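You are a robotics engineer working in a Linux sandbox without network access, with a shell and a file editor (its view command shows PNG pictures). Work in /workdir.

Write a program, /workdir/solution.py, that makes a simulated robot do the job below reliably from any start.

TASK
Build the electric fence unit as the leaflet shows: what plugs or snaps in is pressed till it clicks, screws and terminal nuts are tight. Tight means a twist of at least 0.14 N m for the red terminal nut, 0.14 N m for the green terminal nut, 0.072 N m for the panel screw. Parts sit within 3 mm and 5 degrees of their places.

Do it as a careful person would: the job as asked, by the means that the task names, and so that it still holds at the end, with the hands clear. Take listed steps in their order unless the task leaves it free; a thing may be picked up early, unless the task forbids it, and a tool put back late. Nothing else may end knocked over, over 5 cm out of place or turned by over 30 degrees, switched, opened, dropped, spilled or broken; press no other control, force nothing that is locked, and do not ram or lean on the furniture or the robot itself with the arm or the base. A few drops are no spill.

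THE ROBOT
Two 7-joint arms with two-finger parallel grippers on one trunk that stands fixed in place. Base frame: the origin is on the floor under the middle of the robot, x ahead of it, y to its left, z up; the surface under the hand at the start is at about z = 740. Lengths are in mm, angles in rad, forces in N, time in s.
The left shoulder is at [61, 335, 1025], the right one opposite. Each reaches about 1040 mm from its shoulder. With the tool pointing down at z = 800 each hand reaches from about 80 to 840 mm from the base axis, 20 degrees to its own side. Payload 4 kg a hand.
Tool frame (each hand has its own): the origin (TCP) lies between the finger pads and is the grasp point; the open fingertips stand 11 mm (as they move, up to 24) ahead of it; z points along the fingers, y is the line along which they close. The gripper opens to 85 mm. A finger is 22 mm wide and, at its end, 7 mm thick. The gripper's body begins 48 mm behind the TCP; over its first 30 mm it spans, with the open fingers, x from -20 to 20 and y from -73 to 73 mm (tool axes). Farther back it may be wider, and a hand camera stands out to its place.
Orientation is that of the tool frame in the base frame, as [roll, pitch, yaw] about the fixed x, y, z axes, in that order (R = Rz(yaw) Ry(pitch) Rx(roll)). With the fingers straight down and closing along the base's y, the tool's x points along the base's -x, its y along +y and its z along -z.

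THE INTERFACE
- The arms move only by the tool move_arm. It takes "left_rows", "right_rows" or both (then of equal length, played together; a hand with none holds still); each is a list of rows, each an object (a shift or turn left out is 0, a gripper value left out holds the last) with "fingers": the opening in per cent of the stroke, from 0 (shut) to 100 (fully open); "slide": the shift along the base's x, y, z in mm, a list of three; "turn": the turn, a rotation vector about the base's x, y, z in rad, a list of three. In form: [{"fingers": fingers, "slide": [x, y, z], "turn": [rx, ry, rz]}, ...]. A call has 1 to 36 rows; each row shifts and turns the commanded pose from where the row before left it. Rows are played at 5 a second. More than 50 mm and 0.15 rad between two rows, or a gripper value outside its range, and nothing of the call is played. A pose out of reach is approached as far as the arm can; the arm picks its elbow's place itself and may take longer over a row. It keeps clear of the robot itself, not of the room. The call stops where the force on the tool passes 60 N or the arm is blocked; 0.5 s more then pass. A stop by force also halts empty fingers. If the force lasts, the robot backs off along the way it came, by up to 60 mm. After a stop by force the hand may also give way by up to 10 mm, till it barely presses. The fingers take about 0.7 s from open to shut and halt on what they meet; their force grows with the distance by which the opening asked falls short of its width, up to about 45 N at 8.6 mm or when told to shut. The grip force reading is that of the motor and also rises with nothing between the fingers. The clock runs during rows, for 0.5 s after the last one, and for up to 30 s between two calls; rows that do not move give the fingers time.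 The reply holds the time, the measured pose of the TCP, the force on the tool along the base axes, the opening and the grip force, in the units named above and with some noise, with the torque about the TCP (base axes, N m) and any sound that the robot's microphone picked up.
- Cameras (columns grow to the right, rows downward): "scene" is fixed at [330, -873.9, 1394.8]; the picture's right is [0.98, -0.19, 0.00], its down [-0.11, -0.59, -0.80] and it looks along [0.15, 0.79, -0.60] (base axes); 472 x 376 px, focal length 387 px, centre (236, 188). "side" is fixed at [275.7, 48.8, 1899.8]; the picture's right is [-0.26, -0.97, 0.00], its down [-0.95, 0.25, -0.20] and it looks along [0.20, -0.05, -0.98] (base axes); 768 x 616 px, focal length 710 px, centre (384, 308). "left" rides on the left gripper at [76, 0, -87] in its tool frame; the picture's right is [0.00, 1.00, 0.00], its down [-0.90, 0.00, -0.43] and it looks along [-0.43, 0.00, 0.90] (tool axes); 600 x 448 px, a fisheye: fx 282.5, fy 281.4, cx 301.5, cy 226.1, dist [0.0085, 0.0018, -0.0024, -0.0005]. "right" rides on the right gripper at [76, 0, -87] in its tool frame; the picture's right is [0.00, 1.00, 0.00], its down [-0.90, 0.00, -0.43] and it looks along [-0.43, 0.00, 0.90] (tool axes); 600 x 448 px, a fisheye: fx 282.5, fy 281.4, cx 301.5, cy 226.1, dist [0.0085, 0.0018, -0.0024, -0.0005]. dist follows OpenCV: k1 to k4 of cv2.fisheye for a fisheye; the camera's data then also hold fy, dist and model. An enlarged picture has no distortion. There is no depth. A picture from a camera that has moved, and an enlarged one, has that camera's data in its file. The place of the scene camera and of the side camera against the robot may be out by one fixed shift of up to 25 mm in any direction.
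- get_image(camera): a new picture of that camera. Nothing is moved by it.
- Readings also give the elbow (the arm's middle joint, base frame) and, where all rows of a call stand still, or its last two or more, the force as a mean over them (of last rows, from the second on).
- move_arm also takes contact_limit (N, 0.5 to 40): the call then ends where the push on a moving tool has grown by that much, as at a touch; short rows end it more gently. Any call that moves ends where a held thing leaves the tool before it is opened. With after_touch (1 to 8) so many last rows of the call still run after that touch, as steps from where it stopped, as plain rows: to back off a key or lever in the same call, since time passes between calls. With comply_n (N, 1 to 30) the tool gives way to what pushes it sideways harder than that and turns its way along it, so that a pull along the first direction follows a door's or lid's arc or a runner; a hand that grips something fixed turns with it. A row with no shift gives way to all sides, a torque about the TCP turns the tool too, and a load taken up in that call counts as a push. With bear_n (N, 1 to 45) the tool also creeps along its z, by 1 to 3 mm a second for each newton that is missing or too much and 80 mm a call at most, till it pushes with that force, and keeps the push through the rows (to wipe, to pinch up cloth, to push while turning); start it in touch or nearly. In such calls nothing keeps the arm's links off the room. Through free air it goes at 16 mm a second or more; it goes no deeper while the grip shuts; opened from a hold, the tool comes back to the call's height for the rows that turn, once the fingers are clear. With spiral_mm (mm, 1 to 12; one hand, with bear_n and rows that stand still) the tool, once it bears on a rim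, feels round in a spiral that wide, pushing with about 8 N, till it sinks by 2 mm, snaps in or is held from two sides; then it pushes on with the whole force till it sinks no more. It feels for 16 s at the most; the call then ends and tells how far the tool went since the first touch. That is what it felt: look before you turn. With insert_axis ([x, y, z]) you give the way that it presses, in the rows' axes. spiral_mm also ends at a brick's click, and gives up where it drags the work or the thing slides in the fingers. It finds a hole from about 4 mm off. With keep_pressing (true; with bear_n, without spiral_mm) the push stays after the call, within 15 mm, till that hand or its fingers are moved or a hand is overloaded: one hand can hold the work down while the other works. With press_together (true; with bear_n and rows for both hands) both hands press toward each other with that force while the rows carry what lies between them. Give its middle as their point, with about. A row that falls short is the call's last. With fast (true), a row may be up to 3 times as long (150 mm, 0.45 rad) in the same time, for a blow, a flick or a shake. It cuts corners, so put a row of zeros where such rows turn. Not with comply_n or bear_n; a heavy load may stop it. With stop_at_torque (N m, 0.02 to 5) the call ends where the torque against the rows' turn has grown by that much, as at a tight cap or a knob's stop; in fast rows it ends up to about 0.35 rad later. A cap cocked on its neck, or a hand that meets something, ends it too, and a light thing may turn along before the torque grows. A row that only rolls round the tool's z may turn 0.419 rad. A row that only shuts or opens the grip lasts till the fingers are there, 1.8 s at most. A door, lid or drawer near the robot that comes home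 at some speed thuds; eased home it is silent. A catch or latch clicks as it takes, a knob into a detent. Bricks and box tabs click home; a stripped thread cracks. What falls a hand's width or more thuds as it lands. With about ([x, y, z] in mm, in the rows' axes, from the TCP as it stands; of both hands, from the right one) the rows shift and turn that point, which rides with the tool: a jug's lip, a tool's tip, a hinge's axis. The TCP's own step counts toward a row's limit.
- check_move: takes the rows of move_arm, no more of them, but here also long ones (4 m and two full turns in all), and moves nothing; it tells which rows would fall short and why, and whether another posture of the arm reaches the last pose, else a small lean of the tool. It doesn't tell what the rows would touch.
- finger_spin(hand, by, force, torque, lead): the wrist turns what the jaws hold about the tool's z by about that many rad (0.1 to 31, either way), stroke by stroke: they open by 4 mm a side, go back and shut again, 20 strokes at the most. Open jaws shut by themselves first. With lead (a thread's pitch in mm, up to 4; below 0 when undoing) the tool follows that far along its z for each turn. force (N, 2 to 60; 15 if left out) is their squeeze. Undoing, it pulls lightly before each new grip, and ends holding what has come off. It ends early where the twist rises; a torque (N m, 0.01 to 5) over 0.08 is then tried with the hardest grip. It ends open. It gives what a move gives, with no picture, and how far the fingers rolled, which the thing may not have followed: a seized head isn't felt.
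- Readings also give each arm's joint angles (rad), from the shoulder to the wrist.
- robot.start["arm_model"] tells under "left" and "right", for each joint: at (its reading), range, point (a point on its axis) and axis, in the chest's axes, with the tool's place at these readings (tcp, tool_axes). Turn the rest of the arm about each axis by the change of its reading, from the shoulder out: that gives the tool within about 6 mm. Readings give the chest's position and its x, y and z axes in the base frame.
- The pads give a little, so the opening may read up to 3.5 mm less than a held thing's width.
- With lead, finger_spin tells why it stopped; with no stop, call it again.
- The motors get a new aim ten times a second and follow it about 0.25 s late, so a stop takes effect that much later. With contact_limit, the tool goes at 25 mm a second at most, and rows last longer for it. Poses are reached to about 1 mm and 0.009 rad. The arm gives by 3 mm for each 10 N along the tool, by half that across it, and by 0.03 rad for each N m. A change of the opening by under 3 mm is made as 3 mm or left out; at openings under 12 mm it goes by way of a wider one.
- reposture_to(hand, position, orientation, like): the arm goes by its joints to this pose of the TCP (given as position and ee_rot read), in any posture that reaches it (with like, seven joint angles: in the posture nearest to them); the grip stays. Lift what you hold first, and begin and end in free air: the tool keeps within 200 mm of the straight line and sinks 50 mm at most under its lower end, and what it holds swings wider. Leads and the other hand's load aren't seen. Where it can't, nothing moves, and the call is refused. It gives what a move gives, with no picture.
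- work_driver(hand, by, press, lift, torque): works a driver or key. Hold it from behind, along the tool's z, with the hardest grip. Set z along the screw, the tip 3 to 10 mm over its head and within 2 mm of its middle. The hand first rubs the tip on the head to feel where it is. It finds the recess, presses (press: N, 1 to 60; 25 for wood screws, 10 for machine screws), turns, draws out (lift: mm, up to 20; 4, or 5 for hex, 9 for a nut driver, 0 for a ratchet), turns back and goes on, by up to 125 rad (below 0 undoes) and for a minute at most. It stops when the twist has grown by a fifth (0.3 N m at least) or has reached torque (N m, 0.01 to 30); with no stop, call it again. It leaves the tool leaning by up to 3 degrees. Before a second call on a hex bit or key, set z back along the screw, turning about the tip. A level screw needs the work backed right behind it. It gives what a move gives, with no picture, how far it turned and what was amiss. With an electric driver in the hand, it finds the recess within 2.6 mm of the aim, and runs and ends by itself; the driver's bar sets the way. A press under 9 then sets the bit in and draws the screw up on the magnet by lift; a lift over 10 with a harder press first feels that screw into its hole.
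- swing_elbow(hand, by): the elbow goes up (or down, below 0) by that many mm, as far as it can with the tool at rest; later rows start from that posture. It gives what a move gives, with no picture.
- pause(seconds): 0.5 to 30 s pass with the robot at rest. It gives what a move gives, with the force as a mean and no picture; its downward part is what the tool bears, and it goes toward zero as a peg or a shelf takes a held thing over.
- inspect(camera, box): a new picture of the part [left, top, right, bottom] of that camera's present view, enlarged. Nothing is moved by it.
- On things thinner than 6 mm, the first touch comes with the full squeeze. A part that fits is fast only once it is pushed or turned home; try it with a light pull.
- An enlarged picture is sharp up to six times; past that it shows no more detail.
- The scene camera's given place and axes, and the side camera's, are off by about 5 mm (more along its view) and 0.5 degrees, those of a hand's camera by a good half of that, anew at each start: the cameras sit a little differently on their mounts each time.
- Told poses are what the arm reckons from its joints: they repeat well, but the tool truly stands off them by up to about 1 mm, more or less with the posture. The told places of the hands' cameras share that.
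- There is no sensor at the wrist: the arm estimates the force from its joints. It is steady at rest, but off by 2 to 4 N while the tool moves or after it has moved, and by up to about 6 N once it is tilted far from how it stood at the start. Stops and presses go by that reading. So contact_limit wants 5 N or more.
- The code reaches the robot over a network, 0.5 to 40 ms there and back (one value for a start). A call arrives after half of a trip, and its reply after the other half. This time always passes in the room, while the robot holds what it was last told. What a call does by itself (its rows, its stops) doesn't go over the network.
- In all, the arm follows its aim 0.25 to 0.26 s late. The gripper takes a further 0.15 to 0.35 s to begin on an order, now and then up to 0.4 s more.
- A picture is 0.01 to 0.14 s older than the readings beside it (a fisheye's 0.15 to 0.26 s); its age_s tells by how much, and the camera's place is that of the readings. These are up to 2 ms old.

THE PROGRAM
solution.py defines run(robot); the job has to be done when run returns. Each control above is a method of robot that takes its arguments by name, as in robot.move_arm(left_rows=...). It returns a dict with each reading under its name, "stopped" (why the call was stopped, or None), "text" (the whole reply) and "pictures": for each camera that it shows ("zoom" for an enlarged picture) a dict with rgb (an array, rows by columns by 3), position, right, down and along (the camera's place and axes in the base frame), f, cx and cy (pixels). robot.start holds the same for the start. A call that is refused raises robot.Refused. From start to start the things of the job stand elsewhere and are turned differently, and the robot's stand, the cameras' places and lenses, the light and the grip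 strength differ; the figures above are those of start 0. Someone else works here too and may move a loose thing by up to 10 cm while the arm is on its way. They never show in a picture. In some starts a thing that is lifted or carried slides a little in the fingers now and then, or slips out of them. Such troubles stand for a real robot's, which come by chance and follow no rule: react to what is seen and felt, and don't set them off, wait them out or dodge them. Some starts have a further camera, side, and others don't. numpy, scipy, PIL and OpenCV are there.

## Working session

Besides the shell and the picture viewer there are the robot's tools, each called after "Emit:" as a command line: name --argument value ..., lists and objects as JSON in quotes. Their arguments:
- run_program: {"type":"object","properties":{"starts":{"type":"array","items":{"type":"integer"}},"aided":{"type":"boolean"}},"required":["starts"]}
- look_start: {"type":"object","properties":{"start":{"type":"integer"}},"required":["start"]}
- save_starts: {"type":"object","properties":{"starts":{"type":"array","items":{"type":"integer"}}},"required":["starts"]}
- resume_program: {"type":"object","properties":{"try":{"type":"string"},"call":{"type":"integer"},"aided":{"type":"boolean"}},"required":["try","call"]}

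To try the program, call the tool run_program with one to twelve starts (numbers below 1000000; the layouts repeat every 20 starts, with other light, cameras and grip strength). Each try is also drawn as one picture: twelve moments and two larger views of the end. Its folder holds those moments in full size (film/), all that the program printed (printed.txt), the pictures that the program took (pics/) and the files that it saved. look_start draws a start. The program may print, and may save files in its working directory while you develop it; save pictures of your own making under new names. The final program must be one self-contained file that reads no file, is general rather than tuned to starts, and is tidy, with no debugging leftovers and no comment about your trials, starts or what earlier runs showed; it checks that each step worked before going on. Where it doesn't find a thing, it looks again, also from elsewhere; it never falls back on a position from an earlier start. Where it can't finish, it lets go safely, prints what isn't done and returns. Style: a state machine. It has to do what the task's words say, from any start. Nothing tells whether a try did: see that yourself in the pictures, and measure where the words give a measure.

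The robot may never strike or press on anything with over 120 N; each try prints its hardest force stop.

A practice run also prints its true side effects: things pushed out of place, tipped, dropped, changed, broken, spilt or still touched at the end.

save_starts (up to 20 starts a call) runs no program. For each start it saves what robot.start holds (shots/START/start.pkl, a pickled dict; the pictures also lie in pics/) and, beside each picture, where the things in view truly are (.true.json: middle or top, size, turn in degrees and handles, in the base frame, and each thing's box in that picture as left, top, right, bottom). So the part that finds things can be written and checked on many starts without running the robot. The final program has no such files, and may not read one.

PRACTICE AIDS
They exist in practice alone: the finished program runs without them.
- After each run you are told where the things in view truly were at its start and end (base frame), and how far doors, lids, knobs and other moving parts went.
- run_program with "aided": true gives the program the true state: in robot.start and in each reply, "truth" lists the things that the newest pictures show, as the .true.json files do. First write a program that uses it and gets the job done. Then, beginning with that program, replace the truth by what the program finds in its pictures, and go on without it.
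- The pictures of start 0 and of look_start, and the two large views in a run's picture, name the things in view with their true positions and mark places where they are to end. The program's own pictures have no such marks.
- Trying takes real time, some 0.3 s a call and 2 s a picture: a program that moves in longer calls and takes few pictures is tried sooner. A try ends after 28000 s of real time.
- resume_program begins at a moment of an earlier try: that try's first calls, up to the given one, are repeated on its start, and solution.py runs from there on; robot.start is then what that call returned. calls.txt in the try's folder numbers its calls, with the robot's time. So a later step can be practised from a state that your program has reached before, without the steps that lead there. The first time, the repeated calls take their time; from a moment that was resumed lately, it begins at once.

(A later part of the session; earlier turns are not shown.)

Emit:
run_program --starts '[160,163,165,167,170,173,174,175,176,179]'

```text
start 160: the program ran to its end; ended at 2442 s after 1484 calls; force stops 0; side effects: none; picture: runs/037_start160/film.png
truly, at the start (base frame, mm): battery pack middle [439.0, 191.0, 767.0], turned 95.0 degrees; pulse capacitor middle [723.0, 9.0, 764.0], turned 47.0 degrees; pulse transformer middle [665.0, -491.0, 766.0], turned -16.0 degrees; round siren middle [413.0, -490.0, 758.0], turned -80.0 degrees; control board middle [418.0, 337.0, 756.0], turned 69.0 degrees; fence unit panel middle [648.0, 346.0, 766.0], turned -47.0 degrees; plug-in relay middle [474.0, -225.0, 754.0], turned -34.0 degrees; red fuse middle [415.0, -275.0, 759.0], turned -90.0 degrees; yellow fuse middle [415.0, -315.0, 759.0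], turned -90.0 degrees; panel screw middle [594.0, -470.0, 748.0], turned -163.0 degrees; panel screw middle [513.0, -205.0, 748.0], turned 155.0 degrees; rocker switch middle [619.0, -423.0, 752.0], turned 12.0 degrees; rocker switch middle [606.0, -368.0, 752.0], turned -163.0 degrees; rocker switch middle [462.0, -178.0, 752.0], turned -90.0 degrees; rocker switch middle [463.0, -418.0, 752.0], turned 128.0 degrees; voltage display middle [365.0, -282.0, 750.0], turned 102.0 degrees
truly, at the end (base frame, mm): battery pack middle [631.0, 18.0, 777.0], turned 90.0 degrees; pulse capacitor middle [630.0, -55.0, 774.0], turned 90.0 degrees; pulse transformer middle [631.0, -123.0, 776.0], turned 90.0 degrees; round siren middle [550.0, -117.0, 768.0], turned -36.0 degrees; control board middle [550.0, -16.0, 784.0], turned -90.0 degrees; fence unit panel middle [590.0, -51.0, 834.0], turned -90.0 degrees; plug-in relay middle [550.0, 18.0, 786.0], turned 90.0 degrees; red fuse middle [551.0, -38.0, 782.0], turned -90.0 degrees; yellow fuse middle [513.0, -36.0, 760.0], turned 175.0 degrees; panel screw middle [591.0, -158.0, 828.0], turned -65.0 degrees; panel screw middle [590.0, 58.0, 828.0], turned 94.0 degrees; rocker switch middle [538.0, 41.0, 826.0], turned 90.0 degrees; rocker switch middle [538.0, -19.0, 826.0], turned -90.0 degrees; rocker switch middle [538.0, 11.0, 826.0], turned -90.0 degrees; rocker switch middle [538.0, -49.0, 826.0], turned -90.0 degrees; voltage display middle [642.0, 11.0, 826.0], turned 90.0 degrees
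carry: dropped
sight: the relay is not where it was thought to be
take: the fingers shut to 30.3 mm on the relay
insert: dropped
sight: the yellow fuse is not where it was thought to be
No yellow fuse is to be seen.
carry: dropped
carry: dropped
prepare: no hand can take the screw to its seat
sight: the black rocker is not where it was thought to be
sight: the lamp is not where it was thought to be
insert: dropped
The fence unit is built.

start 163: the program ran to its end; ended at 1915 s after 1072 calls; force stops 0; side effects: none; picture: runs/037_start163/film.png
truly, at the start (base frame, mm): battery pack middle [501.0, 140.0, 767.0], turned -17.0 degrees; pulse capacitor middle [674.0, 20.0, 764.0], turned -65.0 degrees; pulse transformer middle [607.0, -468.0, 766.0], turned -161.0 degrees; round siren middle [507.0, -450.0, 758.0], turned 102.0 degrees; control board middle [409.0, 237.0, 756.0], turned -91.0 degrees; fence unit panel middle [606.0, 318.0, 766.0], turned 16.0 degrees; plug-in relay middle [422.0, -286.0, 754.0], turned 10.0 degrees; red fuse middle [365.0, -275.0, 759.0], turned -90.0 degrees; yellow fuse middle [365.0, -315.0, 759.0], turned -90.0 degrees; panel screw middle [484.0, -394.0, 748.0], turned 28.0 degrees; panel screw middle [302.0, -217.0, 748.0], turned -46.0 degrees; rocker switch middle [706.0, -76.0, 752.0], turned -4.0 degrees; rocker switch middle [458.0, -508.0, 752.0], turned -46.0 degrees; rocker switch middle [326.0, -80.0, 752.0], turned 171.0 degrees; rocker switch middle [504.0, -358.0, 752.0], turned -10.0 degrees; voltage display middle [548.0, -291.0, 750.0], turned 60.0 degrees
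truly, at the end (base frame, mm): battery pack middle [580.0, 18.0, 777.0], turned -90.0 degrees; pulse capacitor middle [580.0, -56.0, 774.0], turned -90.0 degrees; pulse transformer middle [580.0, -122.0, 776.0], turned -90.0 degrees; round siren middle [500.0, -118.0, 768.0], turned 146.0 degrees; control board middle [500.0, -15.0, 784.0], turned -90.0 degrees; fence unit panel middle [539.0, -50.0, 834.0], turned -90.0 degrees; plug-in relay middle [500.0, 19.0, 787.0], turned 90.0 degrees; red fuse middle [500.0, -37.0, 782.0], turned -90.0 degrees; yellow fuse middle [476.0, -83.0, 753.0], turned -33.0 degrees; panel screw middle [540.0, -158.0, 828.0], turned 11.0 degrees; panel screw middle [540.0, 58.0, 828.0], turned -27.0 degrees; rocker switch middle [487.0, 42.0, 826.0], turned 90.0 degrees; rocker switch middle [487.0, -48.0, 826.0], turned 91.0 degrees; rocker switch middle [487.0, 12.0, 826.0], turned -90.0 degrees; rocker switch middle [487.0, -18.0, 826.0], turned 90.0 degrees; voltage display middle [591.0, 12.0, 826.0], turned 90.0 degrees
approach: the transformer is no longer where it was
carry: dropped
prepare: no hand can take the yellow fuse to its seat
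take: the fingers shut to 0.0 mm on the yellow fuse
prepare: no hand can take the yellow fuse to its seat
prepare: no hand can take the yellow fuse to its seat
prepare: no hand can take the yellow fuse to its seat
prepare: no hand can take the yellow fuse to its seat
prepare: no hand can take the yellow fuse to its seat
carry: dropped
insert: dropped
carry: dropped
carry: dropped
carry: dropped
carry: dropped
The fence unit is built.

start 165: the program ran to its end; ended at 2684 s after 1579 calls; force stops 0; side effects: none; picture: runs/037_start165/film.png
truly, at the start (base frame, mm): battery pack middle [536.0, 185.0, 767.0], turned 167.0 degrees; pulse capacitor middle [719.0, -308.0, 764.0], turned -179.0 degrees; pulse transformer middle [418.0, -452.0, 766.0], turned 45.0 degrees; round siren middle [544.0, -234.0, 758.0], turned -17.0 degrees; control board middle [373.0, 294.0, 756.0], turned -163.0 degrees; fence unit panel middle [599.0, 377.0, 766.0], turned 155.0 degrees; plug-in relay middle [615.0, -172.0, 754.0], turned 67.0 degrees; red fuse middle [365.0, -225.0, 759.0], turned -90.0 degrees; yellow fuse middle [365.0, -265.0, 759.0], turned -90.0 degrees; panel screw middle [566.0, -171.0, 748.0], turned -28.0 degrees; panel screw middle [351.0, -468.0, 748.0], turned 14.0 degrees; rocker switch middle [609.0, -285.0, 752.0], turned 176.0 degrees; rocker switch middle [373.0, -114.0, 752.0], turned -35.0 degrees; rocker switch middle [417.0, -93.0, 752.0], turned -151.0 degrees; rocker switch middle [674.0, -401.0, 752.0], turned 129.0 degrees; voltage display middle [506.0, -383.0, 750.0], turned 58.0 degrees
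truly, at the end (base frame, mm): battery pack middle [581.0, 69.0, 777.0], turned -90.0 degrees; pulse capacitor middle [581.0, -4.0, 774.0], turned 90.0 degrees; pulse transformer middle [581.0, -72.0, 776.0], turned 90.0 degrees; round siren middle [501.0, -68.0, 768.0], turned -78.0 degrees; control board middle [500.0, 35.0, 784.0], turned -90.0 degrees; fence unit panel middle [541.0, 1.0, 834.0], turned -90.0 degrees; plug-in relay middle [500.0, 69.0, 786.0], turned 90.0 degrees; red fuse middle [500.0, 13.0, 782.0], turned -90.0 degrees; yellow fuse middle [500.0, -8.0, 782.0], turned -91.0 degrees; panel screw middle [541.0, 109.0, 828.0], turned -43.0 degrees; panel screw middle [541.0, -107.0, 828.0], turned 75.0 degrees; rocker switch middle [489.0, 93.0, 826.0], turned -90.0 degrees; rocker switch middle [152.0, -76.0, 57.0], turned -139.0 degrees; rocker switch middle [489.0, 63.0, 826.0], turned -90.0 degrees; rocker switch middle [489.0, 33.0, 826.0], turned -90.0 degrees; voltage display middle [593.0, 63.0, 826.0], turned 90.0 degrees
carry: dropped
carry: dropped
insert: dropped
insert: dropped
carry: the left hand was stopped: out of reach
carry: dropped
sight: the black rocker is not where it was thought to be
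sight: the black rocker is not where it was thought to be
sight: the black rocker is not where it was thought to be
sight: the black rocker is not where it was thought to be
sight: the black rocker is not where it was thought to be
sight: the black rocker is not where it was thought to be
sight: the black rocker is not where it was thought to be
take: the fingers shut to 21.9 mm on the black rocker
carry: dropped
carry: dropped
The fence unit is built.

start 167: the program ran to its end; ended at 3818 s after 1856 calls; force stops 0; side effects: none; picture: runs/037_start167/film.png
truly, at the start (base frame, mm): battery pack middle [387.0, 349.0, 767.0], turned -128.0 degrees; pulse capacitor middle [649.0, -36.0, 764.0], turned -11.0 degrees; pulse transformer middle [587.0, -285.0, 766.0], turned -124.0 degrees; round siren middle [688.0, -312.0, 758.0], turned 51.0 degrees; control board middle [450.0, 488.0, 756.0], turned 80.0 degrees; fence unit panel middle [606.0, 436.0, 766.0], turned 89.0 degrees; plug-in relay middle [313.0, 100.0, 754.0], turned -94.0 degrees; red fuse middle [365.0, -75.0, 759.0], turned -90.0 degrees; yellow fuse middle [365.0, -115.0, 759.0], turned -90.0 degrees; panel screw middle [539.0, -42.0, 748.0], turned 150.0 degrees; panel screw middle [490.0, -267.0, 748.0], turned 149.0 degrees; rocker switch middle [670.0, 105.0, 752.0], turned -115.0 degrees; rocker switch middle [331.0, -341.0, 752.0], turned 102.0 degrees; rocker switch middle [789.0, -201.0, 752.0], turned -108.0 degrees; rocker switch middle [496.0, -214.0, 752.0], turned -47.0 degrees; voltage display middle [527.0, -105.0, 750.0], turned -5.0 degrees
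truly, at the end (base frame, mm): battery pack middle [462.0, 343.0, 767.0], turned -135.0 degrees; pulse capacitor middle [584.0, 215.0, 775.0], turned 0.0 degrees; pulse transformer middle [579.0, 78.0, 776.0], turned -90.0 degrees; round siren middle [498.0, 82.0, 768.0], turned -1.0 degrees; control board middle [500.0, 176.0, 776.0], turned -90.0 degrees; fence unit panel middle [538.0, 149.0, 834.0], turned -90.0 degrees; plug-in relay middle [501.0, 209.0, 779.0], turned -91.0 degrees; red fuse middle [472.0, 113.0, 753.0], turned -85.0 degrees; yellow fuse middle [581.0, -259.0, 749.0], turned -136.0 degrees; panel screw middle [539.0, -42.0, 748.0], turned 150.0 degrees; panel screw middle [490.0, -267.0, 748.0], turned 149.0 degrees; rocker switch middle [670.0, 105.0, 752.0], turned -115.0 degrees; rocker switch middle [331.0, -341.0, 752.0], turned 102.0 degrees; rocker switch middle [789.0, -201.0, 752.0], turned -108.0 degrees; rocker switch middle [496.0, -214.0, 752.0], turned -47.0 degrees; voltage display middle [527.0, -105.0, 750.0], turned -5.0 degrees
carry: dropped
carry: dropped
approach: the fingers met something beside the capacitor
sight: the capacitor is not where it was thought to be
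approach: the fingers met something beside the capacitor
sight: the capacitor is not where it was thought to be
sight: the capacitor is not where it was thought to be
sight: the capacitor is not where it was thought to be
sight: the capacitor is not where it was thought to be
The battery does not go to its seat.
carry: dropped
insert: dropped
align: the left hand was stopped: stopped in row 4 (left hand): the held thing left the tool; the commanded pose is now the measured one
sight: the siren is not where it was thought to be
carry: dropped
prepare: no hand can take the red fuse to its seat
prepare: no hand can take the red fuse to its seat
prepare: no hand can take the red fuse to its seat
prepare: no hand can take the red fuse to its seat
prepare: no hand can take the red fuse to its seat
prepare: no hand can take the red fuse to its seat
prepare: no hand can take the red fuse to its seat
carry: dropped
take: the fingers shut to 0.0 mm on the yellow fuse
prepare: no hand can take the yellow fuse to its seat
insert: the yellow fuse has left the fingers
take: the fingers shut to 0.0 mm on the yellow fuse
prepare: no hand can take the yellow fuse to its seat
sight: the yellow fuse is not where it was thought to be
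The yellow fuse does not go to its seat.
withdraw: the panel does not go into its seat
The panel does not go to its seat.
Not fitted: panel, screw, screw, red rocker, black rocker, black rocker, black rocker, knob, lamp, display, red nut, green nut.

start 170: the program ran to its end; ended at 2386 s after 1406 calls; force stops 0; side effects: none; picture: runs/037_start170/film.png
truly, at the start (base frame, mm): battery pack middle [620.0, 174.0, 767.0], turned 135.0 degrees; pulse capacitor middle [693.0, -520.0, 764.0], turned -13.0 degrees; pulse transformer middle [778.0, -308.0, 766.0], turned -93.0 degrees; round siren middle [607.0, -498.0, 758.0], turned 85.0 degrees; control board middle [574.0, 331.0, 756.0], turned -35.0 degrees; fence unit panel middle [822.0, 341.0, 766.0], turned 112.0 degrees; plug-in relay middle [536.0, 122.0, 754.0], turned 4.0 degrees; red fuse middle [515.0, -275.0, 759.0], turned -90.0 degrees; yellow fuse middle [515.0, -315.0, 759.0], turned -90.0 degrees; panel screw middle [470.0, -176.0, 748.0], turned -27.0 degrees; panel screw middle [626.0, -344.0, 748.0], turned -162.0 degrees; rocker switch middle [764.0, -225.0, 752.0], turned 37.0 degrees; rocker switch middle [759.0, -388.0, 752.0], turned 12.0 degrees; rocker switch middle [842.0, -457.0, 752.0], turned -11.0 degrees; rocker switch middle [699.0, -430.0, 752.0], turned -28.0 degrees; voltage display middle [685.0, -324.0, 750.0], turned 107.0 degrees
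truly, at the end (base frame, mm): battery pack middle [731.0, 18.0, 777.0], turned 90.0 degrees; pulse capacitor middle [731.0, -55.0, 774.0], turned 90.0 degrees; pulse transformer middle [731.0, -122.0, 776.0], turned -90.0 degrees; round siren middle [651.0, -118.0, 768.0], turned 87.0 degrees; control board middle [650.0, -15.0, 784.0], turned -90.0 degrees; fence unit panel middle [690.0, -49.0, 834.0], turned -90.0 degrees; plug-in relay middle [650.0, 18.0, 786.0], turned -91.0 degrees; red fuse middle [650.0, -37.0, 782.0], turned -91.0 degrees; yellow fuse middle [650.0, -58.0, 782.0], turned -90.0 degrees; panel screw middle [691.0, 58.0, 828.0], turned 6.0 degrees; panel screw middle [690.0, -158.0, 828.0], turned -123.0 degrees; rocker switch middle [638.0, 43.0, 826.0], turned 90.0 degrees; rocker switch middle [638.0, 13.0, 826.0], turned 90.0 degrees; rocker switch middle [638.0, -47.0, 826.0], turned 91.0 degrees; rocker switch middle [638.0, -17.0, 826.0], turned 91.0 degrees; voltage display middle [742.0, 13.0, 826.0], turned 90.0 degrees
carry: dropped
carry: dropped
carry: dropped
carry: dropped
carry: dropped
take: the fingers shut to 0.0 mm on the screw
take: the fingers shut to 0.0 mm on the screw
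sight: the screw is not where it was thought to be
take: the fingers shut to 0.0 mm on the screw
take: the fingers shut to 0.0 mm on the red rocker
insert: dropped
carry: dropped
The lamp does not go to its seat.
carry: dropped
The fence unit is built.

start 173: the program ran to its end; ended at 2014 s after 1041 calls; force stops 0; side effects: none; picture: runs/037_start173/film.png
truly, at the start (base frame, mm): battery pack middle [379.0, 222.0, 767.0], turned 29.0 degrees; pulse capacitor middle [272.0, -80.0, 764.0], turned -22.0 degrees; pulse transformer middle [581.0, -280.0, 766.0], turned 162.0 degrees; round siren middle [314.0, -413.0, 758.0], turned 120.0 degrees; control board middle [362.0, 369.0, 756.0], turned 144.0 degrees; fence unit panel middle [541.0, 320.0, 766.0], turned 96.0 degrees; plug-in relay middle [429.0, -149.0, 754.0], turned -71.0 degrees; red fuse middle [315.0, -175.0, 759.0], turned -90.0 degrees; yellow fuse middle [315.0, -215.0, 759.0], turned -90.0 degrees; panel screw middle [382.0, -227.0, 748.0], turned -163.0 degrees; panel screw middle [487.0, -446.0, 748.0], turned -175.0 degrees; rocker switch middle [562.0, -352.0, 752.0], turned -95.0 degrees; rocker switch middle [611.0, -148.0, 752.0], turned 68.0 degrees; rocker switch middle [412.0, -324.0, 752.0], turned -112.0 degrees; rocker switch middle [460.0, -211.0, 752.0], turned -40.0 degrees; voltage display middle [482.0, -274.0, 750.0], turned -110.0 degrees
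truly, at the end (base frame, mm): battery pack middle [502.0, -158.0, 767.0], turned 30.0 degrees; pulse capacitor middle [529.0, 45.0, 774.0], turned -90.0 degrees; pulse transformer middle [491.0, -25.0, 785.0], turned -90.0 degrees; round siren middle [439.0, -16.0, 782.0], turned 104.0 degrees; control board middle [450.0, 84.0, 784.0], turned -90.0 degrees; fence unit panel middle [541.0, 320.0, 766.0], turned 96.0 degrees; plug-in relay middle [429.0, -149.0, 754.0], turned -71.0 degrees; red fuse middle [315.0, -175.0, 759.0], turned -90.0 degrees; yellow fuse middle [315.0, -215.0, 759.0], turned -90.0 degrees; panel screw middle [487.0, -446.0, 748.0], turned -175.0 degrees; rocker switch middle [562.0, -352.0, 752.0], turned -95.0 degrees; rocker switch middle [611.0, -148.0, 752.0], turned 68.0 degrees; rocker switch middle [412.0, -324.0, 752.0], turned -112.0 degrees; rocker switch middle [460.0, -211.0, 752.0], turned -40.0 degrees; voltage display middle [482.0, -274.0, 750.0], turned -110.0 degrees; pulse lamp middle [766.0, -362.0, 752.0], turned 37.0 degrees
carry: dropped
take: the right hand was stopped: stopped in row 3 (right hand): the held thing left the tool; the commanded pose is now the measured one
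sight: the transformer is not where it was thought to be
sight: the transformer is not where it was thought to be
sight: the transformer is not where it was thought to be
take: the transformer has not come up with the fingers
sight: the transformer is not where it was thought to be
sight: the transformer is not where it was thought to be
The battery does not go to its seat.
withdraw: the siren does not go into its seat
withdraw: the siren does not go into its seat
withdraw: the siren does not go into its seat
withdraw: the siren does not go into its seat
withdraw: the siren does not go into its seat
withdraw: the siren does not go into its seat
withdraw: the siren does not go into its seat
withdraw: the siren does not go into its seat
Not fitted: siren, relay, red fuse, yellow fuse, panel, screw, screw, red rocker, black rocker, black rocker, black rocker, knob, lamp, display, red nut, green nut.

start 174: the program ran to its end; ended at 319 s after 202 calls; force stops 0; side effects: none; picture: runs/037_start174/film.png
truly, at the start (base frame, mm): battery pack middle [510.0, 243.0, 767.0], turned 30.0 degrees; pulse capacitor middle [777.0, -243.0, 764.0], turned -168.0 degrees; pulse transformer middle [891.0, -525.0, 766.0], turned -25.0 degrees; round siren middle [616.0, -238.0, 758.0], turned 8.0 degrees; control board middle [510.0, 382.0, 756.0], turned -115.0 degrees; fence unit panel middle [773.0, 359.0, 766.0], turned -161.0 degrees; plug-in relay middle [617.0, -458.0, 754.0], turned -153.0 degrees; red fuse middle [515.0, -275.0, 759.0], turned -90.0 degrees; yellow fuse middle [515.0, -315.0, 759.0], turned -90.0 degrees; panel screw middle [740.0, -378.0, 748.0], turned -10.0 degrees; panel screw middle [667.0, -396.0, 748.0], turned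 -142.0 degrees; rocker switch middle [713.0, -324.0, 752.0], turned -8.0 degrees; rocker switch middle [627.0, -301.0, 752.0], turned 112.0 degrees; rocker switch middle [906.0, -331.0, 752.0], turned 155.0 degrees; rocker switch middle [537.0, -182.0, 752.0], turned 142.0 degrees; voltage display middle [681.0, -265.0, 750.0], turned 94.0 degrees
truly, at the end (base frame, mm): battery pack middle [510.0, 243.0, 767.0], turned 30.0 degrees; pulse capacitor middle [777.0, -243.0, 764.0], turned -168.0 degrees; pulse transformer middle [904.0, -530.0, 766.0], turned -25.0 degrees; round siren middle [616.0, -238.0, 758.0], turned 8.0 degrees; control board middle [510.0, 382.0, 756.0], turned -115.0 degrees; fence unit panel middle [773.0, 359.0, 766.0], turned -161.0 degrees; plug-in relay middle [617.0, -458.0, 754.0], turned -153.0 degrees; red fuse middle [515.0, -275.0, 759.0], turned -90.0 degrees; yellow fuse middle [515.0, -315.0, 759.0], turned -90.0 degrees; panel screw middle [740.0, -378.0, 748.0], turned -10.0 degrees; panel screw middle [667.0, -396.0, 748.0], turned -142.0 degrees; rocker switch middle [713.0, -324.0, 752.0], turned -8.0 degrees; rocker switch middle [627.0, -301.0, 752.0], turned 112.0 degrees; rocker switch middle [906.0, -331.0, 752.0], turned 155.0 degrees; rocker switch middle [537.0, -182.0, 752.0], turned 142.0 degrees; voltage display middle [681.0, -265.0, 750.0], turned 94.0 degrees
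carry: the right hand was stopped: stopped in row 6 (right hand): the arm was blocked; the commanded pose is now the measured one
carry: the right hand was stopped: stopped in row 6 (right hand): the arm was blocked; the commanded pose is now the measured one
carry: the right hand was stopped: stopped in row 6 (right hand): the arm was blocked; the commanded pose is now the measured one
carry: the right hand was stopped: stopped in row 6 (right hand): the arm was blocked; the commanded pose is now the measured one
carry: the right hand was stopped: stopped in row 6 (right hand): the arm was blocked; the commanded pose is now the measured one
put_back: the right hand was stopped: stopped in row 4 (right hand): the arm was blocked; the commanded pose is now the measured one
put_back: the right hand was stopped: stopped in row 3 (right hand): the arm was blocked; the commanded pose is now the measured one
put_back: the right hand was stopped: stopped in row 3 (right hand): the arm was blocked; the commanded pose is now the measured one
Not fitted: transformer, capacitor, battery, board, siren, relay, red fuse, yellow fuse, panel, screw, screw, red rocker, black rocker, black rocker, black rocker, knob, lamp, display, red nut, green nut.

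start 175: the program ran to its end; ended at 2031 s after 1160 calls; force stops 0; side effects: none; picture: runs/037_start175/film.png
truly, at the start (base frame, mm): battery pack middle [568.0, 260.0, 767.0], turned -38.0 degrees; pulse capacitor middle [728.0, -210.0, 764.0], turned -55.0 degrees; pulse transformer middle [824.0, -284.0, 766.0], turned 164.0 degrees; round siren middle [510.0, -439.0, 758.0], turned 149.0 degrees; control board middle [511.0, 364.0, 756.0], turned 7.0 degrees; fence unit panel middle [728.0, 320.0, 766.0], turned 87.0 degrees; plug-in relay middle [588.0, -239.0, 754.0], turned 19.0 degrees; red fuse middle [515.0, -175.0, 759.0], turned -90.0 degrees; yellow fuse middle [515.0, -215.0, 759.0], turned -90.0 degrees; panel screw middle [775.0, -342.0, 748.0], turned -152.0 degrees; panel screw middle [647.0, -230.0, 748.0], turned -60.0 degrees; rocker switch middle [591.0, -192.0, 752.0], turned 30.0 degrees; rocker switch middle [573.0, 26.0, 752.0], turned 173.0 degrees; rocker switch middle [494.0, -61.0, 752.0], turned 165.0 degrees; rocker switch middle [488.0, -378.0, 752.0], turned 55.0 degrees; voltage display middle [736.0, -124.0, 750.0], turned 111.0 degrees
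truly, at the end (base frame, mm): battery pack middle [730.0, 118.0, 777.0], turned -90.0 degrees; pulse capacitor middle [730.0, 44.0, 774.0], turned 90.0 degrees; pulse transformer middle [729.0, -22.0, 776.0], turned 90.0 degrees; round siren middle [649.0, -18.0, 768.0], turned 131.0 degrees; control board middle [650.0, 85.0, 784.0], turned -90.0 degrees; fence unit panel middle [689.0, 51.0, 834.0], turned -90.0 degrees; plug-in relay middle [650.0, 120.0, 786.0], turned 90.0 degrees; red fuse middle [650.0, 63.0, 782.0], turned -91.0 degrees; yellow fuse middle [650.0, 42.0, 782.0], turned -90.0 degrees; panel screw middle [690.0, -58.0, 828.0], turned -123.0 degrees; panel screw middle [690.0, 158.0, 828.0], turned -28.0 degrees; rocker switch middle [638.0, 143.0, 826.0], turned -90.0 degrees; rocker switch middle [637.0, 113.0, 826.0], turned 90.0 degrees; rocker switch middle [637.0, 83.0, 826.0], turned 90.0 degrees; rocker switch middle [637.0, 53.0, 826.0], turned 90.0 degrees; voltage display middle [741.0, 112.0, 826.0], turned -90.0 degrees
carry: dropped
sight: the transformer is not where it was thought to be
sight: the transformer is not where it was thought to be
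sight: the transformer is not where it was thought to be
sight: the transformer is not where it was thought to be
carry: dropped
carry: dropped
carry: dropped
carry: dropped
insert: dropped
carry: dropped
carry: dropped
The fence unit is built.

start 176: the program ran to its end; ended at 2761 s after 1510 calls; force stops 0; side effects: none; picture: runs/037_start176/film.png
truly, at the start (base frame, mm): battery pack middle [409.0, 299.0, 767.0], turned -106.0 degrees; pulse capacitor middle [650.0, -84.0, 764.0], turned 137.0 degrees; pulse transformer middle [488.0, -222.0, 766.0], turned 161.0 degrees; round siren middle [790.0, -355.0, 758.0], turned 9.0 degrees; control board middle [421.0, 415.0, 756.0], turned 149.0 degrees; fence unit panel middle [670.0, 431.0, 766.0], turned -6.0 degrees; plug-in relay middle [605.0, -166.0, 754.0], turned 19.0 degrees; red fuse middle [415.0, -125.0, 759.0], turned -90.0 degrees; yellow fuse middle [415.0, -165.0, 759.0], turned -90.0 degrees; panel screw middle [487.0, -120.0, 748.0], turned -136.0 degrees; rocker switch middle [463.0, -290.0, 752.0], turned 169.0 degrees; rocker switch middle [731.0, -39.0, 752.0], turned 109.0 degrees; rocker switch middle [432.0, -10.0, 752.0], turned 85.0 degrees; rocker switch middle [373.0, -120.0, 752.0], turned -82.0 degrees; voltage display middle [561.0, -97.0, 750.0], turned 49.0 degrees; pulse lamp middle [602.0, -305.0, 752.0], turned -127.0 degrees
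truly, at the end (base frame, mm): battery pack middle [630.0, 168.0, 777.0], turned 90.0 degrees; pulse capacitor middle [630.0, 95.0, 774.0], turned -91.0 degrees; pulse transformer middle [613.0, 29.0, 789.0], turned -35.0 degrees; control board middle [549.0, 134.0, 784.0], turned -90.0 degrees; fence unit panel middle [589.0, 100.0, 836.0], turned -90.0 degrees; plug-in relay middle [549.0, 169.0, 787.0], turned 90.0 degrees; red fuse middle [521.0, -218.0, 743.0], turned 45.0 degrees; yellow fuse middle [549.0, 91.0, 782.0], turned -90.0 degrees; panel screw middle [590.0, 208.0, 828.0], turned 120.0 degrees; panel screw middle [590.0, -8.0, 828.0], turned -78.0 degrees; rocker switch middle [537.0, 191.0, 827.0], turned 90.0 degrees; rocker switch middle [537.0, 131.0, 828.0], turned 90.0 degrees; rocker switch middle [537.0, 161.0, 827.0], turned 90.0 degrees; rocker switch middle [537.0, 101.0, 828.0], turned -90.0 degrees; voltage display middle [641.0, 161.0, 827.0], turned -90.0 degrees; pulse lamp middle [537.0, 5.0, 832.0], turned -47.0 degrees
carry: dropped
sight: the transformer is not where it was thought to be
sight: the transformer is not where it was thought to be
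sight: the transformer is not where it was thought to be
sight: the transformer is not where it was thought to be
sight: the transformer is not where it was thought to be
sight: the transformer is not where it was thought to be
sight: the transformer is not where it was thought to be
carry: the left hand was stopped: stopped in row 15 (left hand): the held thing left the tool; the commanded pose is now the measured one
carry: dropped
The red fuse does not go to its seat.
carry: dropped
insert: dropped
carry: dropped
carry: dropped
carry: the right hand was stopped: stopped in row 9 (right hand): the held thing left the tool; the commanded pose is now the measured one
carry: dropped
insert: dropped
The fence unit is built.

start 179: the program ran to its end; ended at 2151 s after 1197 calls; force stops 0; side effects: none; picture: runs/037_start179/film.png
truly, at the start (base frame, mm): battery pack middle [454.0, 329.0, 767.0], turned -129.0 degrees; pulse capacitor middle [545.0, -181.0, 764.0], turned -64.0 degrees; pulse transformer middle [876.0, -151.0, 766.0], turned 13.0 degrees; round siren middle [682.0, -330.0, 758.0], turned -157.0 degrees; control board middle [465.0, 479.0, 756.0], turned -11.0 degrees; fence unit panel middle [720.0, 557.0, 766.0], turned -19.0 degrees; plug-in relay middle [607.0, -132.0, 754.0], turned -137.0 degrees; red fuse middle [465.0, -75.0, 759.0], turned -90.0 degrees; yellow fuse middle [465.0, -115.0, 759.0], turned -90.0 degrees; panel screw middle [781.0, -315.0, 748.0], turned 168.0 degrees; panel screw middle [456.0, -286.0, 748.0], turned 129.0 degrees; rocker switch middle [609.0, -326.0, 752.0], turned -55.0 degrees; rocker switch middle [422.0, -37.0, 752.0], turned -31.0 degrees; rocker switch middle [518.0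, 52.0, 752.0], turned 94.0 degrees; rocker switch middle [422.0, -306.0, 752.0], turned 160.0 degrees; voltage display middle [524.0, -279.0, 750.0], turned -69.0 degrees
truly, at the end (base frame, mm): battery pack middle [681.0, 218.0, 777.0], turned 90.0 degrees; pulse capacitor middle [680.0, 146.0, 774.0], turned -90.0 degrees; pulse transformer middle [680.0, 79.0, 776.0], turned 90.0 degrees; round siren middle [600.0, 83.0, 768.0], turned -57.0 degrees; control board middle [600.0, 186.0, 784.0], turned -90.0 degrees; fence unit panel middle [639.0, 150.0, 834.0], turned -90.0 degrees; plug-in relay middle [600.0, 220.0, 786.0], turned 90.0 degrees; red fuse middle [600.0, 164.0, 782.0], turned -91.0 degrees; yellow fuse middle [600.0, 143.0, 782.0], turned -90.0 degrees; panel screw middle [640.0, 42.0, 828.0], turned -167.0 degrees; panel screw middle [640.0, 258.0, 828.0], turned -165.0 degrees; rocker switch middle [588.0, 242.0, 826.0], turned -90.0 degrees; rocker switch middle [588.0, 182.0, 826.0], turned 90.0 degrees; rocker switch middle [588.0, 212.0, 826.0], turned 90.0 degrees; rocker switch middle [587.0, 152.0, 826.0], turned -90.0 degrees; voltage display middle [692.0, 212.0, 826.0], turned -90.0 degrees
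approach: the transformer is no longer where it was
carry: the right hand was stopped: stopped in row 6 (right hand): the arm was blocked; the commanded pose is now the measured one
carry: the right hand was stopped: stopped in row 6 (right hand): the arm was blocked; the commanded pose is now the measured one
put_back: the right hand was stopped: stopped in row 4 (right hand): the arm was blocked; the commanded pose is now the measured one
carry: the left hand was stopped: stopped in row 6 (left hand): the held thing left the tool; the commanded pose is now the measured one
carry: the left hand was stopped: stopped in row 15 (left hand): the held thing left the tool; the commanded pose is now the measured one
carry: dropped
sight: the board is not where it was thought to be
sight: the board is not where it was thought to be
carry: the left hand was stopped: stopped in row 4 (left hand): the held thing left the tool; the commanded pose is now the measured one
carry: dropped
carry: dropped
carry: dropped
carry: dropped
sight: the red nut is not where it was thought to be
The fence unit is built.
```

```bash
cd /workdir; dev/lg 037_start174 90 200 all | cut -c1-260 | head -70
```

```text
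      ~91.2 r [ 533.6 -474.5 1018.3] F [-1.5  0.4 -0.8] w 85.2 tw 0.0 q [-0.6  0.5 -0.5  1.3  0.2  1.4 -0.2]
      ~93.2 r [ 696.2 -474.3 1017.8] F [-0.9  0.3 -1.1] w 85.2 tw -0.0 q [-0.3  0.9 -0.4  0.5  0.3  1.7 -0.1]
      ~94.7 r [ 788.7 -463.8 1002.6] F [-0.7  0.8  0.4] w 85.2 tw -0.0 q [-0.3  1.  -0.4  0.5  0.3  1.4 -0.1]
95 stock green nut [ 501.41 -500.79  739.62] 0 0 0.91
95 stock black rocker [ 905.84 -330.91  739.42] 65 0 0.91
95 stock relay [ 616.98 -457.77  739.2 ] 27 0 0.88
95 stock transformer [ 891.93 -524.79  739.42] 65 0 0.88
95 stock battery [509.53 242.97 738.89] 120 0 0.87
95 stock red nut [ 562.63 -263.58  739.6 ] 0 0 0.86
95 stock yellow fuse [ 515.9  -314.81  748.47] 1 0 0.85
95 stock capacitor [ 777.44 -242.62  739.9 ] 102 0 0.83
95 stock display [ 681.3  -265.34  740.24] 4 0 0.82
95 stock black rocker [ 536.75 -181.36  739.23] 52 0 0.8
95 stock red fuse [ 516.06 -275.12  748.36] -1 0 0.79
95 stock siren [ 616.11 -238.47  739.86] 0 0 0.74
95 stock knob [ 903.51 -380.29  739.23] 0 0 0.74
95 stock red rocker [ 713.42 -323.89  739.51] 82 0 0.69
95 stock screw [ 739.3  -377.17  739.96] 0 0 0.66
95 stock board [510.39 382.32 739.52] -25 0 0.66
95 stock black rocker [ 626.63 -301.34  739.91] 27 0 0.65
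95 stock lamp [ 485.81 -367.3   739.45] 0 0 0.63
95 stock screw [ 667.76 -395.01  739.88] 0 0 0.62
95 == choose transformer [real 223 cpu 27 MB 488]
95 DROPS [('capacitor', 'hover'), ('battery', 'way'), ('board', 'way'), ('siren', 'way'), ('relay', 'descent'), ('red fuse', 'way'), ('panel', 'way'), ('screw', 'way'), ('red rocker', 'lift'), ('lamp', 'way'), 
95 == sight transformer
      ~114.7 r [ 816.4 -507.8  931.8] F [-1.2 -0.5 -0.1] w 85.2 tw 0.0 q [-0.3  1.1 -0.4  0.4  0.3  1.4 -0.1]
115   sight [ 0.56 -1.22 -0.44] -0.1 lean 0 0.93
115 == prepare transformer
115   holds 18 138 4
115   plan right direct  cost 13.4 grasp 2.0 44 lean [-12.89 -27.14   0.  ] [30.   -0.05  0.  ]
115 == approach transformer
      ~116.9 r [ 888.8 -523.9  845.9] F [-1.1 -0.2  0.4] w 52.4 tw -0.3 q [-0.2  1.2 -0.3  0.6  0.5  0.9 -0.4]
117   hover [-0.22 -0.08  0.35] 0.0 0.98
      ~118.3 r [ 889.6 -524.2  845.8] F [-0.4  1.   0.9] w 52.4 tw -0.3 q [-0.2  1.2 -0.3  0.6  0.5  0.9 -0.4]
      ~121.2 r [ 889.  -525.   801.6] F [-1.1  1.3  1. ] w 52.4 tw -0.3 q [-0.2  1.3 -0.2  0.6  0.5  0.8 -0.4]
121 == take transformer
      ~123.0 r [ 889.2 -524.6  802.1] F [-0.3  1.6  1.1] w 44.0 tw -0.3 q [-0.2  1.3 -0.2  0.6  0.5  0.8 -0.4]
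      ~124.2 r [ 886.6 -523.8  808.9] F [-0.5  0.1 -6.1] w 44.0 tw -0.3 q [-0.2  1.3 -0.2  0.6  0.5  0.9 -0.4]
124 == carry transformer
      ~126.4 r [ 880.8 -522.2  866.5] F [-0.8  0.2 -5.4] w 44.0 tw -0.3 q [-0.2  1.2 -0.2  0.4  0.4  1.1 -0.4] {'stopped': 'stopped in row 6 (right hand): the arm was blocked; the commanded pose is now the meas
126 SETBACK the right hand was stopped: stopped in row 6 (right hand): the arm was blocked; the commanded pose is now the measured one
126 == recover transformer
      ~127.7 r [ 878.  -521.8  849.5] F [-0.5  0.5 -3.9] w 44.0 tw -0.3 q [-0.2  1.3 -0.2  0.4  0.4  1.1 -0.4] {'stops so far': 1}
128 == put_back transformer
      ~129.8 r [ 893.7 -524.9  848.2] F [-0.8  1.7 -5.5] w 44.0 tw -0.3 q [-0.2  1.2 -0.3  0.6  0.5  0.9 -0.4] {'stops so far': 1}
      ~131.9 r [ 888.5 -524.8  844.5] F [-0.1  0.  -2.9] w 44.0 tw -0.3 q [-0.2  1.2 -0.3  0.6  0.5  0.9 -0.4] {'stops so far': 1}
      ~133.2 r [ 889.  -525.3  849.7] F [-0.3 -0.4 -5.7] w 44.0 tw -0.3 q [-0.3  1.2 -0.3  0.6  0.5  0.9 -0.4] {'stops so far': 1}
      ~134.6 r [ 889.2 -524.5  847.5] F [-0.8  0.7 -4.4] w 44.0 tw -0.3 q [-0.2  1.2 -0.3  0.6  0.5  0.9 -0.4] {'stops so far': 1}
      ~138.4 r [ 889.3 -524.   802.4] F [ 0.1  0.4 -2.8] w 44.0 tw -0.3 q [-0.2  1.3 -0.2  0.6  0.5  0.8 -0.5] {'stops so far': 1}
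      ~140.6 r [ 889.3 -523.8  800. ] F [-0.9  0.4  0.4] w 49.6 tw -0.3 q [-0.2  1.3 -0.2  0.6  0.5  0.8 -0.5] {'stops so far': 1}
      ~141.7 r [ 888.7 -524.   829.6] F [-0.5  0.5  0.1] w 49.6 tw -0.3 q [-0.2  1.2 -0.3  0.6  0.5  0.9 -0.4] {'stops so far': 1}
142 == sight transformer
      ~143.2 r [ 888.9 -523.5  924.7] F [-0.2  1.  -0.2] w 49.6 tw -0.3 q [-0.2  1.2 -0.3  0.4  0.4  1.1 -0.4] {'stops so far': 1}
      ~144.7 r [ 816.6 -509.9  925.7] F [-0.1 -0.2  0.6] w 85.2 tw 0.0 q [-0.3  1.1 -0.4  0.4  0.3  1.3 -0.1] {'stops so far': 1}
      ~148.8 r [ 858.4 -467.6  859.6] F [ 0.9 -0.3  0.7] w 85.2 tw 1.6 q [-0.1  1.2 -0.3  0.5  0.8  1.2  1.3] {'stops so far': 1}
      ~151.6 r [ 859.  -505.2  874.4] F [-0.1  0.8  0.2] w 85.2 tw 0.7 q [-0.3  1.2 -0.4  0.5  0.5  1.1  0.6] {'stops so far': 1}
152     rest 0 score 0.84 edges 1557 z 0.4 worth 5.26
152     rest 0 score 0.65 edges 1560 z 0.1 worth 4.09
152     rest 0 score 0.39 edges 1626 z 0.3 worth 2.46
152     rest 0 score 0.11 edges 1662 z 0.1 worth 0.71
152     rest 90 score 0.43 edges 1567 z 0.9 worth 2.69
152     rest 90 score 0.38 edges 1676 z 1.1 worth 2.45
152     rest 90 score 0.12 edges 1418 z 0.3 worth 0.71
152     rest 90 score 0.16 edges 1571 z 0.0 worth 1.04
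152     rest 90 score 0.25 edges 1384 z 0.9 worth 1.53
152     rest 90 score 0.31 edges 1435 z 0.4 worth 1.89
152     rest 90 score 0.23 edges 1430 z 1.0 worth 1.42
152     rest 90 score 0.2 edges 1384 z 0.6 worth 1.24
152     rest 180 score 0.7 edges 1448 z 0.9 worth 4.3
152     rest 180 score 0.44 edges 1381 z 0.4 worth 2.7
```

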